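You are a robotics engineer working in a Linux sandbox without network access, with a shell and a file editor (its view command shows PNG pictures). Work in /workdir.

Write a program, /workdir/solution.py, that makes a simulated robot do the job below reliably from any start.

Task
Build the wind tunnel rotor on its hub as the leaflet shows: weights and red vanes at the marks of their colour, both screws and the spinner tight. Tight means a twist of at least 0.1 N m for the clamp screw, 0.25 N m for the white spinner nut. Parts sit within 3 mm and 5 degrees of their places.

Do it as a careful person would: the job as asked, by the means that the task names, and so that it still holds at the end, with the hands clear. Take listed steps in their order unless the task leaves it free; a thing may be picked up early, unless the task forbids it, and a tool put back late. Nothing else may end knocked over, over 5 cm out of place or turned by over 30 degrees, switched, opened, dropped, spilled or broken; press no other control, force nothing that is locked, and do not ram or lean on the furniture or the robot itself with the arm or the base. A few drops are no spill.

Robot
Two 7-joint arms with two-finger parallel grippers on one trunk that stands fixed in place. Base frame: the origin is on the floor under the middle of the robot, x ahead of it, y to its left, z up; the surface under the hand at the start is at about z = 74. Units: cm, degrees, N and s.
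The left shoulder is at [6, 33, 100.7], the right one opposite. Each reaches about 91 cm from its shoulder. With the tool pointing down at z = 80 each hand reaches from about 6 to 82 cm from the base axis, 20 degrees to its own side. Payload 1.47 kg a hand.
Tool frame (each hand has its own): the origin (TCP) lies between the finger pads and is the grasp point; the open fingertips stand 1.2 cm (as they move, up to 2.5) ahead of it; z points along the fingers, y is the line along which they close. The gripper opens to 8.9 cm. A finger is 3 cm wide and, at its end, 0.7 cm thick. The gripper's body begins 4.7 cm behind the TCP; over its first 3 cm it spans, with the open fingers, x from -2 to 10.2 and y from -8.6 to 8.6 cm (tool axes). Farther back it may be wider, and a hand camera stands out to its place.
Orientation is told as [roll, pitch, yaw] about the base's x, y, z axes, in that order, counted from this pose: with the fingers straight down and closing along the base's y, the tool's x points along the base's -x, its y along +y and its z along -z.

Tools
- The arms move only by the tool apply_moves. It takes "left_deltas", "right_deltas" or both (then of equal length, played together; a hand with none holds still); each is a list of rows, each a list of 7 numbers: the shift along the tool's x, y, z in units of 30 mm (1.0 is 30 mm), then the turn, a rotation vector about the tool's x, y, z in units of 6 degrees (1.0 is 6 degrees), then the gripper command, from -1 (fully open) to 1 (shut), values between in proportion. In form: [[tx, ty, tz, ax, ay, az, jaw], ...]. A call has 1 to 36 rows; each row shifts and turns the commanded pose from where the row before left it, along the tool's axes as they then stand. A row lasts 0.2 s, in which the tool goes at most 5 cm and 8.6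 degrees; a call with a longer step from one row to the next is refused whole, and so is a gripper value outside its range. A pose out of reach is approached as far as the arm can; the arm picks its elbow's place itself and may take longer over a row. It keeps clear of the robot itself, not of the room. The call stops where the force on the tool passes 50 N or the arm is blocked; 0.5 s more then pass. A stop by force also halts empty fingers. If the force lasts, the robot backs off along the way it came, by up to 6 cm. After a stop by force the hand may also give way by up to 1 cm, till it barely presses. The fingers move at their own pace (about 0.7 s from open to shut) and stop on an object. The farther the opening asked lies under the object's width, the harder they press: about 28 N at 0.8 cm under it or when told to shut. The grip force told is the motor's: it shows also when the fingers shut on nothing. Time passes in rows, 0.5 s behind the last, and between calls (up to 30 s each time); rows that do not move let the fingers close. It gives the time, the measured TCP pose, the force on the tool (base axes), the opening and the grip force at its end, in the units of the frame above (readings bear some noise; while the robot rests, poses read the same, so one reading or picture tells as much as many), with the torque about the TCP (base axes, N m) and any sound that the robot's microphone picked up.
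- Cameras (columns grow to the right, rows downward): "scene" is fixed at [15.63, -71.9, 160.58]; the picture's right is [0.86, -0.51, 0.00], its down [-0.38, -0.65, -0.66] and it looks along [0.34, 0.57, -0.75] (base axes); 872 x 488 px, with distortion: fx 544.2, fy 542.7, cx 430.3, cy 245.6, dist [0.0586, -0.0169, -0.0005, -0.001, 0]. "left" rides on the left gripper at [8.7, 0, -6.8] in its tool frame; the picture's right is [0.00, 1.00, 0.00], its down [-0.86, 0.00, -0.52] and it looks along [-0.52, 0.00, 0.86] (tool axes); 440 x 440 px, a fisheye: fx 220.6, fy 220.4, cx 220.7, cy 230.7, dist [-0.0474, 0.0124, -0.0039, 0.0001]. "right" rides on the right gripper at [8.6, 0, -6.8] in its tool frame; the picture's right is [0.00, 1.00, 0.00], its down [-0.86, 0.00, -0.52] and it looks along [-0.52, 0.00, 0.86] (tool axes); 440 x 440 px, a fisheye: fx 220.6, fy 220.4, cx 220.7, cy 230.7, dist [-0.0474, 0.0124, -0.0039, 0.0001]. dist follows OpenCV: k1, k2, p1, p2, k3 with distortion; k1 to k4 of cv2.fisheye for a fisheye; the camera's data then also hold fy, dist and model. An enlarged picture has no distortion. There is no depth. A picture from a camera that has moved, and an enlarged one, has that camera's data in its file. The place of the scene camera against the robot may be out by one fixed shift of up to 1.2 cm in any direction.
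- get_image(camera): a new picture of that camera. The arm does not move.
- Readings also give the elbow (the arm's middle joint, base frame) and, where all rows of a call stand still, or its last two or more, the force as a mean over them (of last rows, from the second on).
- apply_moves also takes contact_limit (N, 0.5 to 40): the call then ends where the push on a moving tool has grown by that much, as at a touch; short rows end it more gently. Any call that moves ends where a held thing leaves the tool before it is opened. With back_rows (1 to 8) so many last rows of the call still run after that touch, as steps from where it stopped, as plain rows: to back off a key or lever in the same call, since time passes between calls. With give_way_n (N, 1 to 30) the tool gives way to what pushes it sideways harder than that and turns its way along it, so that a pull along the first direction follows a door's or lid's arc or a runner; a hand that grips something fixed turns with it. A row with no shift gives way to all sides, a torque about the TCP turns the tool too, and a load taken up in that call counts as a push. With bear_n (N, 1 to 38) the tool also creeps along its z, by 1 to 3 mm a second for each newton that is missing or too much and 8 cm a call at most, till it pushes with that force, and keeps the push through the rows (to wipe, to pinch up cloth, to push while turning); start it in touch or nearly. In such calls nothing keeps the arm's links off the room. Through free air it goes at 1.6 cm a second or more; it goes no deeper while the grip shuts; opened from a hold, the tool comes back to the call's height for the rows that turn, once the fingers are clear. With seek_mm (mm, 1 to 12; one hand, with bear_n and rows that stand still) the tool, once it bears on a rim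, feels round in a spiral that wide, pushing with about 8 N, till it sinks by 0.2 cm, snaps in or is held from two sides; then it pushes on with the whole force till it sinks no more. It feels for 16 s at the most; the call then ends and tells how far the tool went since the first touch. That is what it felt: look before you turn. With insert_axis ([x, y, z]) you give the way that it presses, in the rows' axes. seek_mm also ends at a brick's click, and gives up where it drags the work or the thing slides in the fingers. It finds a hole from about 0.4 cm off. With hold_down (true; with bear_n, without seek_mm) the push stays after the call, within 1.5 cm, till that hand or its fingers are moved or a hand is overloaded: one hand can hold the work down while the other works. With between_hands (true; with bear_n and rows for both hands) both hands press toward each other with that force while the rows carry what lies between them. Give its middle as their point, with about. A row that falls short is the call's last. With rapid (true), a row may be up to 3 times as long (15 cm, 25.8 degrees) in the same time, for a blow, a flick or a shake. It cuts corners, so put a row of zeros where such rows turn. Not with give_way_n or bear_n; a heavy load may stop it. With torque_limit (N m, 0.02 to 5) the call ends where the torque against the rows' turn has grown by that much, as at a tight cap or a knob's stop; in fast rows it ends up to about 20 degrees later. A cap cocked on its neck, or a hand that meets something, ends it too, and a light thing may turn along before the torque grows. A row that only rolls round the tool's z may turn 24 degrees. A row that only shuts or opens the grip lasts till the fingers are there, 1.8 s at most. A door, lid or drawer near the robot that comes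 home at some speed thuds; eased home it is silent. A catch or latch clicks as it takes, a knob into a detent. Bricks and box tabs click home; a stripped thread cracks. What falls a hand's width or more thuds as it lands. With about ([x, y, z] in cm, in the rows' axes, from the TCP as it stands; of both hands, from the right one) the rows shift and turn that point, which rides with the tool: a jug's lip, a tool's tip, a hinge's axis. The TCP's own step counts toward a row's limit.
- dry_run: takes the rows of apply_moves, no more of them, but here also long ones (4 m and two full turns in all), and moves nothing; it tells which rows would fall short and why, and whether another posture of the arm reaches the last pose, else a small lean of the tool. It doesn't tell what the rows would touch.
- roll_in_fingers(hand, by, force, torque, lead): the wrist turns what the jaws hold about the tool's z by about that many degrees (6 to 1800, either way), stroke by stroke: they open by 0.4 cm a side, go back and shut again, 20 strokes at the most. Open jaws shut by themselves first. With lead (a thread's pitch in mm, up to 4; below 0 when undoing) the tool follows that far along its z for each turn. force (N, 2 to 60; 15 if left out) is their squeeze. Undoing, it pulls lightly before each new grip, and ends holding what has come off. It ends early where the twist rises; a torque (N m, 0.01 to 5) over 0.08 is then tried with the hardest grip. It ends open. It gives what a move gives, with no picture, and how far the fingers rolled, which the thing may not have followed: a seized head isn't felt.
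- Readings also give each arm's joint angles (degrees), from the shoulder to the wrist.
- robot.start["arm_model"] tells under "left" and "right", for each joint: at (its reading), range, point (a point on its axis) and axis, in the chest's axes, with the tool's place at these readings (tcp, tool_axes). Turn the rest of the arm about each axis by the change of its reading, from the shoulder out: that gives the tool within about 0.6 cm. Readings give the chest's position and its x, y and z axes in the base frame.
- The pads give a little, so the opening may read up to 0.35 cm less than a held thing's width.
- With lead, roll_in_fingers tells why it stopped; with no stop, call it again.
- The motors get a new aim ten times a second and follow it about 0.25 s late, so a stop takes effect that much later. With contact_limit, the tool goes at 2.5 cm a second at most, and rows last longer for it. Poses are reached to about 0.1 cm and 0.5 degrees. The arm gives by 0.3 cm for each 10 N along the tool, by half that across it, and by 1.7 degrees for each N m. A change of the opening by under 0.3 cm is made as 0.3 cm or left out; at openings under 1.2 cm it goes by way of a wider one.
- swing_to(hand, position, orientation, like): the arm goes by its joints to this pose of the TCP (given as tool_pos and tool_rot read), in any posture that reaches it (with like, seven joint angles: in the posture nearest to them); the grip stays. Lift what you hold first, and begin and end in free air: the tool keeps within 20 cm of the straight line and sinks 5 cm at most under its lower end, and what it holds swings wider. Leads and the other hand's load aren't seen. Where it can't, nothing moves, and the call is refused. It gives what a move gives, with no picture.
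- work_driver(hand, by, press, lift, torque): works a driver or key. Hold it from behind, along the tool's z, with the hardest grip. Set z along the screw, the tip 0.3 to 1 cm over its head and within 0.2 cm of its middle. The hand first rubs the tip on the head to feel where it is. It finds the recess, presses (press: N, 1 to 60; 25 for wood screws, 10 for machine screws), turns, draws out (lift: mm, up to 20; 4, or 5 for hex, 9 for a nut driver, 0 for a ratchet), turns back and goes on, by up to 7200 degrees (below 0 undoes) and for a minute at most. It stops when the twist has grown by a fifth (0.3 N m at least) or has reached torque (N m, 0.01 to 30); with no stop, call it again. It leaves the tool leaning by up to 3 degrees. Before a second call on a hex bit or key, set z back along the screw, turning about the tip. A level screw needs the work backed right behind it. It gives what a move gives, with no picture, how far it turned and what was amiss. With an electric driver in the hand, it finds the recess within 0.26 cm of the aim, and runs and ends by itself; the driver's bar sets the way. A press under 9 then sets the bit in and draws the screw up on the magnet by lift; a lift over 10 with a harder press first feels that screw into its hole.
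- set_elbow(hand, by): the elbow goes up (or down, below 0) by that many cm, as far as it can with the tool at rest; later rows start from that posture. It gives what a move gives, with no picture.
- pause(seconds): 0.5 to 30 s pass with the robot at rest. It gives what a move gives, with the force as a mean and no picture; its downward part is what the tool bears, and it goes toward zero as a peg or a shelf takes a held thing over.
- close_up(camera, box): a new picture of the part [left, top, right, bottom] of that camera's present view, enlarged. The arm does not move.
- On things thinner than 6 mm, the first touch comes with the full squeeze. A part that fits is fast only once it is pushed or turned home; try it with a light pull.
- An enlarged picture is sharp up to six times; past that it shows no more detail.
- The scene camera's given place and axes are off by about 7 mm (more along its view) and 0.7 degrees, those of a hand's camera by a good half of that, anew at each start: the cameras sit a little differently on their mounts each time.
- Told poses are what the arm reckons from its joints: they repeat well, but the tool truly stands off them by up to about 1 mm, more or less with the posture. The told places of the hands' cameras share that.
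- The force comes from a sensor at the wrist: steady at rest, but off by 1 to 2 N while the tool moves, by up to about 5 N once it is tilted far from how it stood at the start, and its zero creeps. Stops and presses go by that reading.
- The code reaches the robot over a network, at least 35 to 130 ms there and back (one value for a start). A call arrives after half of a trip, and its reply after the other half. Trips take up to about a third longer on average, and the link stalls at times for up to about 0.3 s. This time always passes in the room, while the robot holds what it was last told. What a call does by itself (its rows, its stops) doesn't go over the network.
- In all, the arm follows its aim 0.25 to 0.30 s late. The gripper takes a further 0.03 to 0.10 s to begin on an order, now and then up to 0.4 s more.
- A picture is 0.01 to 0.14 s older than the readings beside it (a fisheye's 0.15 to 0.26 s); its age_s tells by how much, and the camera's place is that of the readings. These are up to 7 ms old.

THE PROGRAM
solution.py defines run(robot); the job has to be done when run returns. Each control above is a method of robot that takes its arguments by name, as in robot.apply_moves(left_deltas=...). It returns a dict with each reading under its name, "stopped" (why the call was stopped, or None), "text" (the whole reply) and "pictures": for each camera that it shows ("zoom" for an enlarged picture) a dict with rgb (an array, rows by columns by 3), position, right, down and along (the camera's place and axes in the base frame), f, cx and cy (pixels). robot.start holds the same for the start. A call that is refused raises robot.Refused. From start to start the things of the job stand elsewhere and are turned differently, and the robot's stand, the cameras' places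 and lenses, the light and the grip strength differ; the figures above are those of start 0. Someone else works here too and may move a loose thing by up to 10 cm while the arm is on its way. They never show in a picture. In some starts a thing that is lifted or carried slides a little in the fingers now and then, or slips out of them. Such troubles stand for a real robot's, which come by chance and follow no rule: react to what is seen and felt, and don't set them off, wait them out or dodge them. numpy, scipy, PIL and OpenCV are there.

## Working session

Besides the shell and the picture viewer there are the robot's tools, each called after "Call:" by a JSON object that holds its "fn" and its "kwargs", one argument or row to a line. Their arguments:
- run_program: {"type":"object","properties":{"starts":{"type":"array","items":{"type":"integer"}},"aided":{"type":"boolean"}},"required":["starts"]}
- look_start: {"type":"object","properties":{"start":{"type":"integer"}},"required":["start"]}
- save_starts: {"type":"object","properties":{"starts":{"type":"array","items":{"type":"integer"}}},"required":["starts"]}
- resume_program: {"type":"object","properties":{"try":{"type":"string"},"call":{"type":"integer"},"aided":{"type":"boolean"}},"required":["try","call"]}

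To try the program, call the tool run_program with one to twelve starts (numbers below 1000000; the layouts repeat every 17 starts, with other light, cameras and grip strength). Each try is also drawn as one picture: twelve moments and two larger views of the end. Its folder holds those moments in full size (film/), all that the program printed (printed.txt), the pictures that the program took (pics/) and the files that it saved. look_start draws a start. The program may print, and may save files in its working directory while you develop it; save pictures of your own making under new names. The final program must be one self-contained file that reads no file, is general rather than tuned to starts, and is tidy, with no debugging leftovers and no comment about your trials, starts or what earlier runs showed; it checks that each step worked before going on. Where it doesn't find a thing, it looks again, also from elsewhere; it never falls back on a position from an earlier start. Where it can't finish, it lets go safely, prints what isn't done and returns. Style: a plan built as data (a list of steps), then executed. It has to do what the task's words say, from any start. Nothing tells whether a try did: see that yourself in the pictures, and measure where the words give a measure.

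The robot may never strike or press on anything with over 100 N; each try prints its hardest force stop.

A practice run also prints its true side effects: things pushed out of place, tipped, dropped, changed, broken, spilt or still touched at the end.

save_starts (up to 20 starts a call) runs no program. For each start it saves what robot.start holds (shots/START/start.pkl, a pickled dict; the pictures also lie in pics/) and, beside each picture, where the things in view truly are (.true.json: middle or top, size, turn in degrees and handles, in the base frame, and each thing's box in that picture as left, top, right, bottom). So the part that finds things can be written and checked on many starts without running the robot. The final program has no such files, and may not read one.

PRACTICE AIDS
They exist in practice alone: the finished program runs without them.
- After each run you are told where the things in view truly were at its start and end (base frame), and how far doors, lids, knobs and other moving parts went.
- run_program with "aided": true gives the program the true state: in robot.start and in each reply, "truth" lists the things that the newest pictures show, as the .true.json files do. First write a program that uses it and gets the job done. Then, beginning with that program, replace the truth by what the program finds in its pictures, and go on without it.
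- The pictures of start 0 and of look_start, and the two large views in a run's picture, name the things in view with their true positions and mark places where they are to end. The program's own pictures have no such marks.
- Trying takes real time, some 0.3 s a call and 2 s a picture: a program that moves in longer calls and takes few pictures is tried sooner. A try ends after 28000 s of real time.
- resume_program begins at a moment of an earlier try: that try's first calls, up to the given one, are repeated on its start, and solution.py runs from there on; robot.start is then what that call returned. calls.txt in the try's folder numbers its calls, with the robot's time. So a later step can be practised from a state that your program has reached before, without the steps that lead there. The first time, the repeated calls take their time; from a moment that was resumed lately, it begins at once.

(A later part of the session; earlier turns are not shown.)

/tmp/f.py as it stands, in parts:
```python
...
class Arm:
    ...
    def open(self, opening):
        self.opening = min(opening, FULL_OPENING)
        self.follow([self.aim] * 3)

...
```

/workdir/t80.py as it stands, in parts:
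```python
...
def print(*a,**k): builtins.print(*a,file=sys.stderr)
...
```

Call:
{"fn": "run_program", "kwargs": {
  "starts": [104,105,106,107,108,109,110,111,112,116,118,120]
}}

```text
start 104: the program ran to its end; ended at 1931 s after 777 calls; force stops 0; side effects: none; picture: runs/042_start104/film.png
truly, at the start (base frame, cm): brass balance weight middle [46.3, 46.1, 75.4], turned -178.0 degrees; brass balance weight middle [35.4, 28.1, 75.4], turned 158.0 degrees; blue balance weight middle [31.8, 39.3, 75.4], turned -44.0 degrees; blue balance weight middle [53.6, 19.0, 75.4], turned 30.0 degrees; steel dowel pin middle [41.2, 47.3, 76.2], turned 42.0 degrees; steel dowel pin middle [42.0, 36.4, 76.8], turned -82.0 degrees; black rotor vane middle [62.0, -20.5, 76.6], turned -81.0 degrees; black rotor vane middle [74.4, -18.6, 76.6], turned -81.0 degrees; red gauge vane middle [53.7, -21.8, 76.6], turned -81.0 degrees; black rotor vane middle [50.8, -7.0, 75.1], turned 142.0 degrees; black rotor vane middle [76.2, -2.2, 75.1], turned 26.0 degrees; black rotor vane middle [57.8, -21.1, 76.6], turned -81.0 degrees; red gauge vane middle [70.3, -19.2, 76.6], turned -81.0 degrees; black rotor vane middle [49.5, -22.4, 76.6], turned -81.0 degrees; rotor clamp disc middle [66.3, 24.7, 75.0], turned -64.0 degrees; yellow power ring middle [64.6, 45.4, 74.9], turned -71.0 degrees
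truly, at the end (base frame, cm): brass balance weight middle [59.8, 4.5, 80.4], turned 20.0 degrees; brass balance weight middle [54.7, 3.7, 80.4], turned 179.0 degrees; blue balance weight middle [59.0, 9.5, 80.4], turned 130.0 degrees; steel dowel pin middle [53.3, 6.1, 81.2], turned 14.0 degrees; steel dowel pin middle [60.4, 7.1, 81.2], turned 14.0 degrees; black rotor vane middle [54.1, -4.2, 80.5], turned -104.0 degrees; black rotor vane middle [62.5, -2.9, 80.5], turned -59.0 degrees; red gauge vane middle [47.3, 1.0, 80.6], turned -150.0 degrees; black rotor vane middle [59.5, 17.4, 80.6], turned 76.0 degrees; black rotor vane middle [51.2, 16.1, 80.6], turned 121.0 degrees; black rotor vane middle [46.1, 9.3, 80.6], turned 166.0 degrees; red gauge vane middle [66.4, 12.3, 80.6], turned 31.0 degrees; black rotor vane middle [67.6, 3.9, 80.5], turned -14.0 degrees; rotor clamp disc middle [56.9, 6.6, 83.0], turned -82.0 degrees; yellow power ring middle [56.9, 6.6, 85.0], turned -102.0 degrees; green radio ring middle [56.8, 6.6, 86.5], turned 6.0 degrees
fit screw 1: the screw slipped out of the right hand
fit yellow ring 1: the yellow ring slipped out of the left hand
left []
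real 1612 cpu 98

start 105: the program ran to its end; ended at 1992 s after 820 calls; force stops 0; side effects: none; picture: runs/042_start105/film.png
truly, at the start (base frame, cm): brass balance weight middle [27.9, 15.4, 75.4], turned -176.0 degrees; brass balance weight middle [31.5, 1.4, 75.4], turned -83.0 degrees; blue balance weight middle [32.6, 14.8, 76.0], turned -81.0 degrees; blue balance weight middle [36.9, -3.2, 75.4], turned 45.0 degrees; steel dowel pin middle [40.8, 24.7, 76.2], turned -157.0 degrees; steel dowel pin middle [36.8, 15.5, 76.8], turned -81.0 degrees; black rotor vane middle [52.2, -40.5, 76.6], turned -80.0 degrees; black rotor vane middle [65.4, -13.2, 75.1], turned 53.0 degrees; red gauge vane middle [38.5, -20.6, 75.1], turned 50.0 degrees; black rotor vane middle [56.3, -39.7, 76.6], turned -80.0 degrees; black rotor vane middle [68.7, -37.6, 76.6], turned -80.0 degrees; black rotor vane middle [48.0, -41.2, 76.6], turned -80.0 degrees; red gauge vane middle [60.5, -39.0, 76.6], turned -80.0 degrees; black rotor vane middle [38.1, -45.4, 74.8], turned -69.0 degrees; rotor clamp disc middle [54.4, 5.8, 75.0], turned 19.0 degrees; yellow power ring middle [47.6, 35.2, 74.9], turned -4.0 degrees
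truly, at the end (base frame, cm): brass balance weight middle [53.8, -18.0, 80.4], turned -24.0 degrees; brass balance weight middle [48.7, -18.7, 80.4], turned -52.0 degrees; blue balance weight middle [48.1, -13.7, 80.4], turned -105.0 degrees; blue balance weight middle [53.1, -13.0, 80.4], turned 72.0 degrees; steel dowel pin middle [47.4, -16.4, 81.2], turned 164.0 degrees; steel dowel pin middle [54.5, -15.3, 81.2], turned 137.0 degrees; black rotor vane middle [45.2, -6.3, 80.5], turned 121.0 degrees; black rotor vane middle [53.7, -5.1, 80.5], turned 76.0 degrees; red gauge vane middle [60.5, -10.2, 80.5], turned 31.0 degrees; black rotor vane middle [48.2, -26.6, 80.5], turned -104.0 degrees; black rotor vane middle [56.6, -25.4, 80.5], turned -60.0 degrees; black rotor vane middle [40.2, -13.1, 80.5], turned 166.0 degrees; red gauge vane middle [41.4, -21.4, 80.5], turned -150.0 degrees; black rotor vane middle [61.7, -18.6, 80.5], turned -15.0 degrees; rotor clamp disc middle [50.9, -15.9, 83.0], turned 99.0 degrees; yellow power ring middle [51.0, -15.9, 85.0], turned -52.0 degrees
fit dowel pin 2: the fingers closed to 0.0 cm, which is not the dowel pin's width
left []
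real 1688 cpu 122

start 106: the program ran to its end; ended at 1920 s after 769 calls; force stops 0; side effects: none; picture: runs/042_start106/film.png
truly, at the start (base frame, cm): brass balance weight middle [42.4, 31.1, 75.4], turned -169.0 degrees; brass balance weight middle [39.8, 15.7, 76.0], turned -107.0 degrees; blue balance weight middle [33.4, 21.8, 75.4], turned 57.0 degrees; blue balance weight middle [31.9, 15.1, 75.4], turned -33.0 degrees; steel dowel pin middle [41.3, 37.6, 76.2], turned 6.0 degrees; steel dowel pin middle [33.2, 26.9, 76.2], turned 14.0 degrees; black rotor vane middle [44.7, -38.8, 76.6], turned -99.0 degrees; black rotor vane middle [67.2, -22.4, 75.1], turned -97.0 degrees; red gauge vane middle [36.4, -37.5, 76.6], turned -99.0 degrees; black rotor vane middle [50.7, -23.8, 75.1], turned 138.0 degrees; black rotor vane middle [61.3, -41.4, 76.6], turned -99.0 degrees; black rotor vane middle [40.5, -38.1, 76.6], turned -99.0 degrees; red gauge vane middle [53.0, -40.1, 76.6], turned -99.0 degrees; black rotor vane middle [34.6, -19.8, 75.1], turned 80.0 degrees; rotor clamp disc middle [63.7, 2.5, 75.0], turned 179.0 degrees; yellow power ring middle [50.7, 46.8, 74.9], turned 88.0 degrees
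truly, at the end (base frame, cm): brass balance weight middle [52.1, -12.3, 80.4], turned 46.0 degrees; brass balance weight middle [46.9, -12.1, 80.4], turned -9.0 degrees; blue balance weight middle [47.1, -7.0, 80.4], turned -80.0 degrees; steel dowel pin middle [46.0, -9.5, 81.2], turned -49.0 degrees; steel dowel pin middle [53.2, -9.7, 81.2], turned -39.0 degrees; black rotor vane middle [45.0, -19.7, 80.5], turned -114.0 degrees; black rotor vane middle [45.6, 0.7, 80.6], turned 111.0 degrees; red gauge vane middle [39.2, -13.6, 80.6], turned -159.0 degrees; black rotor vane middle [54.1, 0.5, 80.6], turned 66.0 degrees; black rotor vane middle [53.5, -20.0, 80.5], turned -69.0 degrees; black rotor vane middle [39.4, -5.1, 80.6], turned 156.0 degrees; red gauge vane middle [60.0, -5.7, 80.6], turned 21.0 degrees; black rotor vane middle [59.7, -14.2, 80.5], turned -25.0 degrees; rotor clamp disc middle [49.6, -9.6, 83.0], turned -92.0 degrees; yellow power ring middle [49.6, -9.7, 85.0], turned 136.0 degrees; green radio ring middle [49.6, -9.7, 86.5], turned -30.0 degrees
left []
real 1625 cpu 96

start 107: the program ran to its end; ended at 1889 s after 770 calls; force stops 0; side effects: none; picture: runs/042_start107/film.png
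truly, at the start (base frame, cm): brass balance weight middle [43.3, 22.0, 75.4], turned -14.0 degrees; brass balance weight middle [52.8, 15.1, 76.0], turned -60.0 degrees; blue balance weight middle [50.7, 18.7, 76.0], turned -60.0 degrees; blue balance weight middle [48.2, -1.3, 75.4], turned -54.0 degrees; steel dowel pin middle [52.2, 24.5, 76.8], turned -60.0 degrees; steel dowel pin middle [54.3, 20.9, 76.8], turned -60.0 degrees; black rotor vane middle [58.6, -39.7, 76.6], turned -90.0 degrees; black rotor vane middle [71.2, -39.5, 76.6], turned -90.0 degrees; red gauge vane middle [50.2, -39.7, 76.6], turned -90.0 degrees; black rotor vane middle [62.8, -39.6, 76.6], turned -90.0 degrees; black rotor vane middle [79.1, -37.4, 74.9], turned 87.0 degrees; black rotor vane middle [54.4, -39.7, 76.6], turned -90.0 degrees; red gauge vane middle [71.9, -27.6, 75.1], turned -163.0 degrees; black rotor vane middle [44.9, -44.5, 75.2], turned -91.0 degrees; rotor clamp disc middle [72.5, 5.5, 75.0], turned 77.0 degrees; yellow power ring middle [75.5, 21.6, 74.9], turned 35.0 degrees
truly, at the end (base frame, cm): blue balance weight middle [63.0, -10.3, 80.4], turned 52.0 degrees; steel dowel pin middle [56.9, -12.9, 81.2], turned 9.0 degrees; steel dowel pin middle [64.1, -12.8, 81.2], turned -21.0 degrees; black rotor vane middle [56.1, -2.6, 80.5], turned 113.0 degrees; black rotor vane middle [56.3, -23.1, 80.5], turned -112.0 degrees; red gauge vane middle [50.2, -17.2, 80.6], turned -157.0 degrees; black rotor vane middle [64.6, -2.6, 80.5], turned 68.0 degrees; black rotor vane middle [70.7, -17.0, 80.5], turned -22.0 degrees; black rotor vane middle [50.1, -8.7, 80.5], turned 158.0 degrees; red gauge vane middle [70.7, -8.5, 80.5], turned 23.0 degrees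; black rotor vane middle [64.8, -23.0, 80.6], turned -67.0 degrees; rotor clamp disc middle [60.4, -12.9, 83.0], turned -89.0 degrees; yellow power ring middle [60.5, -12.9, 85.0], turned 4.0 degrees; green radio ring middle [60.4, -12.8, 86.5], turned -85.0 degrees; clamp screw middle [60.5, -16.4, 82.1], turned -85.0 degrees; white spinner nut middle [60.4, -12.8, 90.0], turned -18.0 degrees
left []
real 1626 cpu 107

start 108: the program ran to its end; ended at 2462 s after 1063 calls; force stops 1, the hardest at 50 N; side effects: none; picture: runs/042_start108/film.png
truly, at the start (base frame, cm): brass balance weight middle [46.0, 22.0, 75.4], turned -128.0 degrees; brass balance weight middle [53.8, 20.3, 76.0], turned -109.0 degrees; blue balance weight middle [45.0, 9.0, 75.4], turned 21.0 degrees; blue balance weight middle [43.7, 18.0, 75.4], turned -29.0 degrees; steel dowel pin middle [47.5, 17.0, 76.2], turned -40.0 degrees; steel dowel pin middle [59.1, 23.0, 76.8], turned -109.0 degrees; black rotor vane middle [56.3, -38.8, 76.6], turned -90.0 degrees; black rotor vane middle [68.9, -38.7, 76.6], turned -90.0 degrees; red gauge vane middle [47.9, -38.8, 76.6], turned -90.0 degrees; black rotor vane middle [61.6, -27.4, 75.1], turned -144.0 degrees; black rotor vane middle [82.5, -34.8, 75.1], turned -72.0 degrees; black rotor vane middle [52.1, -38.8, 76.6], turned -90.0 degrees; red gauge vane middle [64.7, -38.7, 76.6], turned -90.0 degrees; black rotor vane middle [48.0, -26.6, 75.1], turned -6.0 degrees; rotor clamp disc middle [73.4, 12.5, 75.0], turned -89.0 degrees; yellow power ring middle [74.1, 32.7, 74.9], turned 126.0 degrees
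truly, at the end (base frame, cm): brass balance weight middle [62.7, -13.2, 80.4], turned 103.0 degrees; brass balance weight middle [57.7, -13.1, 80.4], turned -24.0 degrees; blue balance weight middle [62.9, -8.2, 80.4], turned 132.0 degrees; blue balance weight middle [57.8, -8.0, 80.4], turned -58.0 degrees; steel dowel pin middle [63.9, -10.7, 81.2], turned -62.0 degrees; steel dowel pin middle [56.7, -10.5, 81.2], turned -113.0 degrees; black rotor vane middle [50.1, -6.1, 80.6], turned 156.0 degrees; black rotor vane middle [64.2, -21.0, 80.6], turned -69.0 degrees; red gauge vane middle [49.9, -14.6, 80.5], turned -159.0 degrees; black rotor vane middle [64.8, -0.5, 80.5], turned 66.0 degrees; black rotor vane middle [70.4, -15.2, 80.5], turned -24.0 degrees; black rotor vane middle [55.7, -20.7, 80.6], turned -114.0 degrees; red gauge vane middle [70.7, -6.7, 80.5], turned 21.0 degrees; black rotor vane middle [56.4, -0.3, 80.5], turned 111.0 degrees; rotor clamp disc middle [60.3, -10.7, 83.0], turned -91.0 degrees; yellow power ring middle [60.3, -10.6, 85.0], turned 89.0 degrees
fit dowel pin 1: the dowel pin slipped out of the right hand
fit black vane 6: the right forearm has no room on the way to the black vane
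fit screw 2: the screw slipped out of the left hand
tighten screw 1: the screw is not to be made out in its hole
left []
real 2076 cpu 127

start 109: the program ran to its end; ended at 3261 s after 1602 calls; force stops 1, the hardest at 50 N; side effects: rig tools power is still touched; picture: runs/042_start109/film.png
truly, at the start (base frame, cm): brass balance weight middle [33.0, 17.3, 75.4], turned -167.0 degrees; brass balance weight middle [29.8, 20.3, 75.4], turned 83.0 degrees; blue balance weight middle [33.8, 25.7, 75.4], turned -77.0 degrees; blue balance weight middle [32.3, 5.7, 75.4], turned -16.0 degrees; steel dowel pin middle [33.7, 22.3, 76.2], turned -159.0 degrees; steel dowel pin middle [44.7, 27.8, 76.8], turned -72.0 degrees; black rotor vane middle [58.6, -33.8, 76.6], turned -85.0 degrees; black rotor vane middle [71.5, -11.9, 75.1], turned -11.0 degrees; red gauge vane middle [38.4, -23.7, 75.1], turned 160.0 degrees; black rotor vane middle [62.8, -33.5, 76.6], turned -85.0 degrees; black rotor vane middle [80.2, -37.2, 75.1], turned -87.0 degrees; black rotor vane middle [54.4, -34.2, 76.6], turned -85.0 degrees; red gauge vane middle [67.0, -33.1, 76.6], turned -85.0 degrees; black rotor vane middle [44.6, -39.6, 75.2], turned -79.0 degrees; rotor clamp disc middle [61.1, 12.9, 75.0], turned -170.0 degrees; yellow power ring middle [65.3, 27.4, 74.9], turned -9.0 degrees
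truly, at the end (base frame, cm): brass balance weight middle [47.0, -9.2, 80.4], turned -73.0 degrees; brass balance weight middle [52.0, -8.4, 80.4], turned 56.0 degrees; blue balance weight middle [46.2, -4.1, 80.4], turned -23.0 degrees; blue balance weight middle [51.3, -3.4, 80.4], turned 104.0 degrees; steel dowel pin middle [52.6, -5.8, 81.2], turned 51.0 degrees; steel dowel pin middle [45.5, -6.9, 81.2], turned 1.0 degrees; black rotor vane middle [38.3, -3.7, 80.6], turned 166.0 degrees; black rotor vane middle [51.8, 4.4, 80.6], turned 76.0 degrees; red gauge vane middle [58.6, -0.7, 80.6], turned 30.0 degrees; black rotor vane middle [46.5, -17.1, 80.6], turned -103.0 degrees; black rotor vane middle [59.9, -9.1, 80.6], turned -15.0 degrees; black rotor vane middle [43.4, 3.2, 80.6], turned 121.0 degrees; red gauge vane middle [39.5, -12.0, 80.6], turned -149.0 degrees; black rotor vane middle [54.8, -15.9, 80.6], turned -59.0 degrees; rotor clamp disc middle [49.0, -6.4, 83.0], turned -81.0 degrees; yellow power ring middle [65.3, 27.4, 74.9], turned -9.0 degrees
fit black vane 1: the clamp disc is not where it was
fit black vane 3: the black vane slipped out of the right hand
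fit screw 1: the screw slipped out of the left hand
fit screw 2: the screw does not go into its place
fit screw 2: no screw is to be seen
fit screw 2: the fingers closed to 0.0 cm, which is not the screw's width
fit screw 2: the fingers closed to 0.0 cm, which is not the screw's width
fit screw 2: the screw slipped out of the right hand
tighten screw 1: the screw is not to be made out in its hole
stop
real 2576 cpu 266

start 110: the program ran to its end; ended at 1963 s after 829 calls; force stops 0; side effects: none; picture: runs/042_start110/film.png
truly, at the start (base frame, cm): brass balance weight middle [44.1, 11.2, 75.4], turned -48.0 degrees; brass balance weight middle [55.9, -2.2, 76.0], turned -76.0 degrees; blue balance weight middle [38.5, -4.0, 75.4], turned 50.0 degrees; blue balance weight middle [40.9, -24.4, 75.4], turned 118.0 degrees; steel dowel pin middle [58.0, 6.9, 76.8], turned -76.0 degrees; steel dowel pin middle [59.0, 2.9, 76.8], turned -76.0 degrees; black rotor vane middle [43.9, -55.1, 76.6], turned -107.0 degrees; black rotor vane middle [56.0, -58.7, 76.6], turned -107.0 degrees; red gauge vane middle [35.2, -37.9, 75.1], turned 122.0 degrees; black rotor vane middle [47.9, -56.3, 76.6], turned -107.0 degrees; black rotor vane middle [60.4, -62.0, 76.3], turned 78.0 degrees; black rotor vane middle [39.9, -53.9, 76.6], turned -107.0 degrees; red gauge vane middle [53.2, -41.8, 75.1], turned 140.0 degrees; black rotor vane middle [31.8, -51.5, 76.6], turned -107.0 degrees; rotor clamp disc middle [82.4, 19.4, 75.0], turned -152.0 degrees; yellow power ring middle [59.4, -15.7, 74.9], turned 85.0 degrees
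truly, at the end (base frame, cm): brass balance weight middle [54.5, -30.2, 80.4], turned 168.0 degrees; blue balance weight middle [50.6, -24.0, 80.4], turned 23.0 degrees; blue balance weight middle [55.6, -25.2, 80.4], turned -11.0 degrees; steel dowel pin middle [49.0, -26.3, 81.2], turned 144.0 degrees; steel dowel pin middle [56.0, -27.9, 81.2], turned -109.0 degrees; black rotor vane middle [43.5, -20.7, 80.5], turned 145.0 degrees; black rotor vane middle [54.4, -38.0, 80.5], turned -80.0 degrees; red gauge vane middle [41.6, -28.9, 80.6], turned -171.0 degrees; black rotor vane middle [58.9, -18.0, 80.5], turned 55.0 degrees; black rotor vane middle [61.6, -33.6, 80.6], turned -35.0 degrees; black rotor vane middle [50.7, -16.2, 80.5], turned 100.0 degrees; red gauge vane middle [63.5, -25.2, 80.6], turned 10.0 degrees; black rotor vane middle [46.1, -36.2, 80.5], turned -125.0 degrees; rotor clamp disc middle [52.5, -27.2, 83.0], turned -104.0 degrees; yellow power ring middle [52.5, -27.1, 85.0], turned 151.0 degrees; green radio ring middle [52.6, -27.1, 86.5], turned -42.0 degrees
left []
real 1726 cpu 121

start 111: the program ran to its end; ended at 1735 s after 742 calls; force stops 0; side effects: none; picture: runs/042_start111/film.png
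truly, at the start (base frame, cm): brass balance weight middle [38.3, 26.3, 75.4], turned -175.0 degrees; brass balance weight middle [43.3, 10.6, 76.0], turned -76.0 degrees; blue balance weight middle [42.3, 14.7, 76.0], turned -76.0 degrees; blue balance weight middle [30.7, 6.4, 75.4], turned 83.0 degrees; steel dowel pin middle [31.5, 17.3, 76.2], turned -55.0 degrees; steel dowel pin middle [46.4, 15.7, 76.8], turned -76.0 degrees; black rotor vane middle [38.5, -25.3, 75.1], turned -19.0 degrees; black rotor vane middle [62.6, -39.3, 76.6], turned -80.0 degrees; red gauge vane middle [41.9, -43.0, 76.6], turned -80.0 degrees; black rotor vane middle [54.3, -40.7, 76.6], turned -80.0 degrees; black rotor vane middle [61.3, -22.5, 74.9], turned 128.0 degrees; black rotor vane middle [46.1, -42.2, 76.6], turned -80.0 degrees; red gauge vane middle [58.5, -40.0, 76.6], turned -80.0 degrees; black rotor vane middle [37.8, -43.7, 76.6], turned -80.0 degrees; rotor clamp disc middle [61.6, 7.4, 75.0], turned -81.0 degrees; yellow power ring middle [53.4, 28.4, 74.9], turned -108.0 degrees
truly, at the end (base frame, cm): brass balance weight middle [52.2, -13.6, 80.4], turned 49.0 degrees; brass balance weight middle [47.1, -14.2, 80.4], turned -76.0 degrees; blue balance weight middle [51.6, -8.6, 80.4], turned -76.0 degrees; blue balance weight middle [46.6, -9.1, 80.4], turned 68.0 degrees; steel dowel pin middle [45.8, -11.7, 81.2], turned 157.0 degrees; steel dowel pin middle [53.0, -10.9, 81.2], turned -107.0 degrees; black rotor vane middle [44.0, -1.7, 80.5], turned 119.0 degrees; black rotor vane middle [54.8, -21.1, 80.5], turned -61.0 degrees; red gauge vane middle [39.7, -16.7, 80.6], turned -151.0 degrees; black rotor vane middle [46.3, -22.0, 80.5], turned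 -106.0 degrees; black rotor vane middle [52.5, -0.7, 80.5], turned 74.0 degrees; black rotor vane middle [38.7, -8.3, 80.5], turned 164.0 degrees; red gauge vane middle [59.1, -6.0, 80.5], turned 29.0 degrees; black rotor vane middle [60.0, -14.4, 80.5], turned -16.0 degrees; rotor clamp disc middle [49.4, -11.3, 83.0], turned -83.0 degrees; yellow power ring middle [49.4, -11.3, 85.0], turned -139.0 degrees
left []
real 1531 cpu 90

start 112: the program ran to its end; ended at 1914 s after 742 calls; force stops 0; side effects: none; picture: runs/042_start112/film.png
truly, at the start (base frame, cm): brass balance weight middle [39.7, 32.4, 75.4], turned -137.0 degrees; brass balance weight middle [37.9, 12.2, 76.0], turned -97.0 degrees; blue balance weight middle [33.6, 21.7, 74.7], turned -108.0 degrees; blue balance weight middle [33.7, 12.1, 75.4], turned -80.0 degrees; steel dowel pin middle [42.1, 39.0, 76.2], turned -151.0 degrees; steel dowel pin middle [42.6, 15.9, 76.8], turned -97.0 degrees; black rotor vane middle [45.6, -38.6, 76.6], turned -95.0 degrees; black rotor vane middle [64.7, -48.0, 75.1], turned -128.0 degrees; red gauge vane middle [37.2, -37.9, 76.6], turned -95.0 degrees; black rotor vane middle [49.8, -39.0, 76.6], turned -95.0 degrees; black rotor vane middle [58.7, -30.1, 75.1], turned 167.0 degrees; black rotor vane middle [41.4, -38.2, 76.6], turned -95.0 degrees; red gauge vane middle [54.0, -39.4, 76.6], turned -95.0 degrees; black rotor vane middle [33.1, -37.5, 76.6], turned -95.0 degrees; rotor clamp disc middle [61.4, 12.5, 75.0], turned 35.0 degrees; yellow power ring middle [46.5, 27.7, 74.9], turned 1.0 degrees
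truly, at the end (base frame, cm): brass balance weight middle [52.4, -14.9, 80.4], turned 74.0 degrees; brass balance weight middle [47.3, -14.4, 80.4], turned 3.0 degrees; blue balance weight middle [47.8, -9.3, 80.4], turned -174.0 degrees; blue balance weight middle [52.8, -9.8, 80.4], turned 132.0 degrees; steel dowel pin middle [46.5, -11.8, 81.2], turned -102.0 degrees; steel dowel pin middle [53.7, -12.4, 81.2], turned 107.0 degrees; black rotor vane middle [46.8, -1.5, 80.5], turned 107.0 degrees; black rotor vane middle [60.0, -17.2, 80.5], turned -28.0 degrees; red gauge vane middle [39.5, -15.4, 80.6], turned -163.0 degrees; black rotor vane middle [45.0, -22.0, 80.5], turned -117.0 degrees; black rotor vane middle [55.2, -2.2, 80.5], turned 62.0 degrees; black rotor vane middle [40.2, -7.0, 80.5], turned 152.0 degrees; red gauge vane middle [60.7, -8.8, 80.5], turned 17.0 degrees; black rotor vane middle [53.4, -22.7, 80.5], turned -73.0 degrees; rotor clamp disc middle [50.0, -12.1, 83.0], turned -95.0 degrees; yellow power ring middle [50.0, -12.1, 85.0], turned -147.0 degrees
fit green ring 1: the fingers met something on their way to the green ring
left []
real 1642 cpu 90

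start 116: the program ran to its end; ended at 2359 s after 1044 calls; force stops 0; side effects: none; picture: runs/042_start116/film.png
truly, at the start (base frame, cm): brass balance weight middle [41.5, 24.3, 75.4], turned 15.0 degrees; brass balance weight middle [39.0, 1.0, 75.4], turned 40.0 degrees; blue balance weight middle [40.1, 19.8, 75.4], turned 17.0 degrees; blue balance weight middle [40.2, -3.6, 75.4], turned -86.0 degrees; steel dowel pin middle [48.3, 21.2, 76.2], turned 144.0 degrees; steel dowel pin middle [46.6, 14.0, 76.8], turned -105.0 degrees; black rotor vane middle [37.2, -45.7, 76.6], turned -107.0 degrees; black rotor vane middle [64.5, -29.7, 75.1], turned 93.0 degrees; red gauge vane middle [29.1, -43.2, 76.6], turned -107.0 degrees; black rotor vane middle [41.2, -46.9, 76.6], turned -107.0 degrees; black rotor vane middle [71.1, -50.7, 75.1], turned -58.0 degrees; black rotor vane middle [33.1, -44.4, 76.6], turned -107.0 degrees; red gauge vane middle [45.2, -48.1, 76.6], turned -107.0 degrees; black rotor vane middle [40.5, -28.3, 75.1], turned -27.0 degrees; rotor clamp disc middle [66.7, 19.6, 75.0], turned -69.0 degrees; yellow power ring middle [60.8, 1.1, 74.9], turned -80.0 degrees
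truly, at the end (base frame, cm): brass balance weight middle [50.4, -22.3, 80.4], turned -143.0 degrees; brass balance weight middle [45.5, -21.0, 80.4], turned 33.0 degrees; blue balance weight middle [46.8, -16.1, 80.4], turned 1.0 degrees; blue balance weight middle [51.7, -17.4, 80.4], turned 18.0 degrees; steel dowel pin middle [45.1, -18.3, 81.2], turned -14.0 degrees; steel dowel pin middle [52.1, -20.1, 81.2], turned 97.0 degrees; black rotor vane middle [41.8, -28.0, 80.6], turned -127.0 degrees; black rotor vane middle [47.1, -8.2, 80.5], turned 97.0 degrees; red gauge vane middle [37.6, -20.7, 80.6], turned -172.0 degrees; black rotor vane middle [50.1, -30.2, 80.6], turned -82.0 degrees; black rotor vane middle [57.4, -25.9, 80.6], turned -37.0 degrees; black rotor vane middle [39.8, -12.5, 80.6], turned 142.0 degrees; red gauge vane middle [59.6, -17.7, 80.6], turned 7.0 degrees; black rotor vane middle [55.3, -10.3, 80.5], turned 52.0 degrees; rotor clamp disc middle [48.6, -19.1, 83.0], turned -105.0 degrees; yellow power ring middle [48.6, -19.2, 85.0], turned -91.0 degrees
fit screw 1: the screw does not go into its place
left []
real 2035 cpu 109

start 118: the program ran to its end; ended at 3301 s after 1504 calls; force stops 1, the hardest at 59 N; side effects: none; picture: runs/042_start118/film.png
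truly, at the start (base frame, cm): brass balance weight middle [29.9, 32.9, 75.4], turned 117.0 degrees; brass balance weight middle [30.9, 22.5, 75.4], turned 152.0 degrees; blue balance weight middle [29.9, 27.3, 75.4], turned -134.0 degrees; blue balance weight middle [37.4, 8.4, 75.4], turned -46.0 degrees; steel dowel pin middle [40.5, 31.6, 76.8], turned -90.0 degrees; steel dowel pin middle [40.5, 27.4, 76.8], turned -90.0 degrees; black rotor vane middle [50.0, -30.1, 76.6], turned -84.0 degrees; black rotor vane middle [69.7, -31.2, 75.2], turned 2.0 degrees; red gauge vane middle [41.7, -31.1, 76.6], turned -84.0 degrees; black rotor vane middle [54.2, -29.7, 76.6], turned -84.0 degrees; black rotor vane middle [67.9, -12.3, 75.1], turned 16.0 degrees; black rotor vane middle [39.8, -12.9, 75.1], turned 164.0 degrees; red gauge vane middle [58.4, -29.2, 76.6], turned -84.0 degrees; black rotor vane middle [42.2, -19.1, 75.1], turned -16.0 degrees; rotor clamp disc middle [57.8, 19.7, 75.0], turned 139.0 degrees; yellow power ring middle [41.9, 48.1, 74.9], turned -148.0 degrees
truly, at the end (base frame, cm): brass balance weight middle [53.3, -4.3, 80.4], turned -22.0 degrees; brass balance weight middle [48.2, -4.6, 80.4], turned -17.0 degrees; blue balance weight middle [47.9, 0.4, 80.4], turned 82.0 degrees; blue balance weight middle [53.0, 0.7, 80.4], turned 66.0 degrees; steel dowel pin middle [47.0, -2.2, 81.2], turned -18.0 degrees; steel dowel pin middle [54.2, -1.7, 81.2], turned 16.0 degrees; black rotor vane middle [47.0, -12.4, 80.5], turned -109.0 degrees; black rotor vane middle [61.1, -5.6, 80.5], turned -19.0 degrees; red gauge vane middle [40.6, -6.8, 80.5], turned -154.0 degrees; black rotor vane middle [55.4, -11.9, 80.5], turned -64.0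 degrees; black rotor vane middle [40.2, 1.8, 80.6], turned 159.0 degrees; black rotor vane middle [54.3, 8.6, 80.6], turned 71.0 degrees; red gauge vane middle [60.6, 2.9, 80.6], turned 26.0 degrees; black rotor vane middle [45.8, 8.1, 80.6], turned 115.0 degrees; rotor clamp disc middle [50.6, -2.0, 83.0], turned 94.0 degrees; yellow power ring middle [50.6, -2.0, 85.0], turned 139.0 degrees
fit dowel pin 1: the dowel pin slipped out of the right hand
fit screw 2: the screw does not go into its place
fit screw 2: the fingers met something on their way to the screw
fit screw 2: the fingers met something on their way to the screw
fit screw 2: the screw does not go into its place
fit screw 2: the screw slipped out of the right hand
fit yellow ring 1: the yellow ring is not where it was
left []
real 2711 cpu 171

start 120: the program ran to its end; ended at 3307 s after 1602 calls; force stops 1, the hardest at 50 N; side effects: none; picture: runs/042_start120/film.png
truly, at the start (base frame, cm): brass balance weight middle [33.4, 19.1, 76.0], turned -76.0 degrees; brass balance weight middle [30.1, 8.5, 75.4], turned 18.0 degrees; blue balance weight middle [34.4, 15.0, 76.0], turned -76.0 degrees; blue balance weight middle [38.8, -0.3, 75.4], turned -139.0 degrees; steel dowel pin middle [37.4, 20.1, 76.8], turned -76.0 degrees; steel dowel pin middle [38.5, 16.0, 76.8], turned -76.0 degrees; black rotor vane middle [53.8, -33.7, 75.1], turned -172.0 degrees; black rotor vane middle [70.9, -40.3, 76.6], turned -77.0 degrees; red gauge vane middle [50.4, -45.1, 76.6], turned -77.0 degrees; black rotor vane middle [62.7, -42.2, 76.6], turned -77.0 degrees; black rotor vane middle [77.4, -12.5, 75.1], turned 79.0 degrees; black rotor vane middle [54.5, -44.1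, 76.6], turned -77.0 degrees; red gauge vane middle [68.4, -24.8, 75.1], turned 54.0 degrees; black rotor vane middle [48.8, -26.7, 75.2], turned 27.0 degrees; rotor clamp disc middle [56.1, 18.3, 75.0], turned 110.0 degrees; yellow power ring middle [42.9, 36.3, 74.9], turned 131.0 degrees
truly, at the end (base frame, cm): brass balance weight middle [59.4, -17.5, 80.4], turned 95.0 degrees; brass balance weight middle [54.5, -18.6, 80.4], turned 115.0 degrees; blue balance weight middle [53.3, -13.7, 80.4], turned 95.0 degrees; blue balance weight middle [58.2, -12.5, 80.4], turned -7.0 degrees; steel dowel pin middle [52.8, -16.3, 81.2], turned -99.0 degrees; steel dowel pin middle [59.9, -14.8, 81.2], turned -100.0 degrees; black rotor vane middle [49.9, -6.6, 80.6], turned 126.0 degrees; black rotor vane middle [62.8, -24.6, 80.6], turned -54.0 degrees; red gauge vane middle [47.3, -22.1, 80.6], turned -144.0 degrees; black rotor vane middle [54.5, -26.5, 80.6], turned -100.0 degrees; black rotor vane middle [58.1, -4.6, 80.5], turned 82.0 degrees; black rotor vane middle [45.4, -13.8, 80.6], turned 171.0 degrees; red gauge vane middle [65.4, -9.1, 80.6], turned 36.0 degrees; black rotor vane middle [67.3, -17.4, 80.5], turned -9.0 degrees; rotor clamp disc middle [56.3, -15.5, 83.0], turned 102.0 degrees; yellow power ring middle [56.3, -15.5, 85.0], turned -31.0 degrees
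fit screw 2: the screw does not go into its place
fit screw 2: no screw is to be seen
fit screw 2: no screw is to be seen
stop
real 2744 cpu 269
```

```bash
cd /workdir && python3 - <<'E'
import glob,re
for f in sorted(glob.glob('runs/042*/log.txt')):
    step=''; out=[]
    for l in open(f):
        l=re.sub(' +',' ',l.replace('np.float64','').strip())
        if 'STEP' in l:
            step=l.split('STEP')[1].strip()
            if step.startswith('fit screw'): out.append('\n  '+l.split()[0][1:]+' '+step[4:])
        if not step.startswith('fit screw'): continue
        if 'handover' in l: out.append('HO')
        if 'stands out' in l: out.append('\n     out'+l.split('stands out')[1])
        if 'gauged' in l: out.append(re.search(r'p\d+',l).group(0)+l.split('gauged')[1]+' :')
        if 'insert screw' in l: out.append(l.split('insert screw')[1].split()[0])
        if 'TROUBLE' in l: out.append('!'+l.split('TROUBLE')[1][13:40])
    print(f[5:-8],' '.join(out))
E
```

```text
042_start104 
  543 screw 1 HO 
     out 0.20 p118 [ 0.24 -0. 0. ] 1.42 1.00 : 0.49 0.46 !the screw slipped out of th 
  583 screw 1 
  594 screw 2 
     out 0.11 p124 [ 0.18 0.04 -0. ] 1.35 0.98 : -0.19
042_start105 
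  640 screw 1 HO 
     out 0.09 p139 [0.1 0.04 0. ] 0.27 1.00 : 0.49 0.48 -0.07 -0.20 -0.27 
  690 screw 2 
     out 0.25 p142 [0.18 0.03 0. ] 1.64 1.00 : -0.17
042_start106 
  588 screw 1 
     out 0.13 p125 [ 0.1 -0.05 -0. ] 2.22 1.00 : -0.17 -0.20 
  610 screw 2 
     out 0.08 p130 [ 0.33 0.06 -0. ] 0.45 1.00 : 0.52 0.51 0.49 0.51 0.51 -0.19 -0.21
042_start107 
  571 screw 1 HO 
     out 0.19 p124 [0.36 0.02 0. ] 1.27 1.00 : 0.51 0.49 0.50 0.53 0.51 0.50 0.51 0.40 -0.04 
  641 screw 2 
     out 0.12 p127 [ 0.32 0. -0. ] 2.37 1.00 : -0.22
042_start108 
  647 screw 1 HO 
     out 0.13 p136 [ 0.19 0.04 -0. ] 2.51 1.00 : 0.20 -0.04 -0.03 -0.01 0.54 0.60 0.56 0.64 0.54 0.63 0.62 0.64 0.64 
     out 0.14 p137 [ 0.08 -0.01 -0. ] 4.41 1.00 : 0.20 0.16 -0.01 0.35 0.50 0.78 0.70 -0.02 0.52 0.51 0.87 0.89 
  782 screw 2 
     out 0.18 p140 [ 0.21 0.02 -0. ] 3.50 1.00 : 0.20 !the screw slipped out of th 
  802 screw 2 
  842 screw 1 HO 
     out 0.09 p164 [0.17 0.02 0. ] 0.39 1.00 : 0.49 -0.11 -0.08 -0.09 0.27 0.23 -0.06 0.58 0.59 0.60 0.47 -0.06
042_start109 
  735 screw 1 !the screw slipped out of th 
  751 screw 1 HO 
     out 0.25 p170 [ 0.01 0.09 -0. ] 3.91 0.75 : -0.09 
  795 screw 2 
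     out 0.06 p173 [0.1 0.1 0. ] 4.45 0.86 : 0.49 0.32 0.19 -0.16 -0.08 0.30 0.31 0.33 -0.16 -0.14 0.30 0.30 0.27 
     out -0.24 p174 [-0.04 0.05 -0. ] 6.69 0.87 : 0.52 0.53 0.53 0.50 0.53 0.52 0.55 0.52 0.51 0.32 0.51 0.54 0.52 
     out 0.03 p175 [ 0.09 0.02 -0. ] 0.87 1.00 : 0.49 0.49 0.48 0.46 0.48 0.51 0.47 0.48 0.46 0.27 0.48 0.47 0.49 !the screw does not go into  
  962 screw 2 !no screw is to be seen 
  1221 screw 2 !the fingers closed to 0.0 c 
  1490 screw 2 HO !the fingers closed to 0.0 c 
  1518 screw 2 HO 
     out 0.23 p352 [ 0.36 0.11 -0. ] 8.47 0.97 : 0.29 !the screw slipped out of th 
  1558 screw 2
042_start110 
  603 screw 1 
     out 0.24 p122 [ 0.23 -0.01 0. ] 1.39 0.98 : -0.20 
  619 screw 2 HO 
     out 0.25 p130 [ 0.33 -0.01 -0. ] 0.50 1.00 : 0.53 0.52 0.50 0.48 0.51 0.50 0.50 0.50 0.48 0.49 0.49 -0.16
042_start111 
  573 screw 1 
     out 0.05 p115 [ 0.16 -0.02 -0. ] 1.33 1.00 : 0.50 0.49 -0.17 
  598 screw 2 
     out 0.10 p118 [ 0.22 -0.03 -0. ] 3.25 1.00 : 0.52 0.52 -0.16
042_start112 
  566 screw 1 
     out 0.15 p113 [ 0.21 -0.02 -0. ] 2.05 0.98 : -0.18 
  583 screw 2 
     out 0.15 p116 [0.21 0.03 0. ] 1.81 1.00 : -0.20
042_start116 
  634 screw 1 
     out 0.10 p130 [ 0.18 -0. 0. ] 6.94 0.95 : 0.55 0.54 0.55 0.55 0.53 -0.09 -0.14 0.44 0.48 0.47 0.45 -0.22 0.25 
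     out -0.19 p131 [ 0.14 -0.1 0. ] 2.53 0.85 : 0.49 0.51 0.50 0.52 0.49 0.46 0.47 0.50 0.49 0.50 0.42 0.21 0.49 
     out -0.01 p132 [ 0.03 -0.02 -0. ] 2.17 0.92 : 0.53 0.52 0.52 0.42 0.44 0.39 0.43 0.41 0.41 0.42 0.38 0.38 0.42 !the screw does not go into  
  794 screw 1 HO 
     out 0.07 p140 [ 0.15 -0.08 -0. ] 0.85 1.00 : 0.54 0.52 0.53 0.53 -0.11 
  845 screw 2 HO 
     out 0.18 p148 [ 0.25 -0.08 -0. ] 7.35 0.98 : 0.55 0.55 0.54 0.54 0.55 0.47 0.54 0.53 0.55 0.54 0.27 -0.04
042_start118 
  641 screw 1 HO 
     out 0.20 p142 [0.24 0.05 0. ] 1.39 1.00 : 0.51 0.50 -0.11 
  706 screw 2 
     out 0.08 p145 [ 0.15 -0.01 -0. ] 2.48 1.00 : -0.17 0.47 -0.16 -0.16 0.47 0.48 0.32 0.50 0.38 0.50 0.49 0.48 0.47 
     out -0.03 p146 [ 0.04 -0. 0. ] 3.49 0.98 : 0.47 0.53 -0.03 0.09 0.45 0.56 0.56 0.43 0.11 -0.05 -0.06 -0.04 -0.05 
     out -0.56 p147 [ 0.36 -0.07 0. ] 1.86 0.42 : 0.60 0.58 0.59 0.59 0.60 0.58 0.57 0.59 0.58 0.59 0.59 0.58 0.58 !the screw does not go into  
  877 screw 2 !the fingers met something o 
  890 screw 2 !the fingers met something o 
  1051 screw 2 HO 
     out 0.26 p206 [0.29 0.01 0. ] 5.16 0.87 : 0.54 0.54 -0.02 0.56 0.56 0.57 0.58 0.49 -0.00 0.60 0.63 0.62 0.63 
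     out 0.14 p207 [-0.08 -0. 0. ] 10.11 0.98 : 0.58 0.58 0.46 0.57 0.57 0.58 0.60 0.60 0.18 0.58 0.57 0.59 0.58 
     out 0.08 p208 [0.28 0.01 0. ] 1.49 0.97 : 0.46 0.47 0.47 0.47 0.47 0.48 0.46 0.47 0.46 0.45 0.46 0.47 0.48 !the screw does not go into  
  1233 screw 2 HO 
     out 0.15 p239 [ 0.15 0. -0. ] 0.31 1.00 : 0.06 !the screw slipped out of th 
  1346 screw 2
042_start120 
  608 screw 1 
     out 0.06 p128 [ 0.07 -0.01 0. ] 2.18 1.00 : -0.21 0.47 -0.22 -0.22 0.43 -0.12 0.40 0.40 0.32 -0.06 0.40 0.38 0.40 
     out -0.10 p129 [ 0.08 -0.02 -0. ] 4.58 1.00 : 0.51 0.51 0.41 -0.05 0.50 0.49 0.50 0.50 -0.15 
  714 screw 2 
     out 0.09 p132 [ 0.22 -0.03 -0. ] 2.93 1.00 : -0.07 0.47 0.46 0.49 0.48 0.50 0.48 0.48 0.47 0.46 0.48 0.46 0.47 
     out -0.04 p133 [-0.46 0.01 -0. ] 6.22 1.00 : 0.39 0.55 -0.00 0.01 0.54 0.53 0.53 0.54 0.01 0.49 0.52 0.53 0.52 
     out 0.02 p134 [-0.05 -0. 0. ] 7.44 0.98 : 0.56 0.56 0.22 0.18 0.55 0.56 0.56 0.54 0.20 0.52 0.54 0.56 0.55 !the screw does not go into  
  879 screw 2 !no screw is to be seen 
  1107 screw 2 !no screw is to be seen 
  1409 screw 2 
     out 0.07 p303 [ 0.16 -0.06 0. ] 2.10 1.00 : 0.52 0.50 0.51 0.53 0.47 -0.30
```

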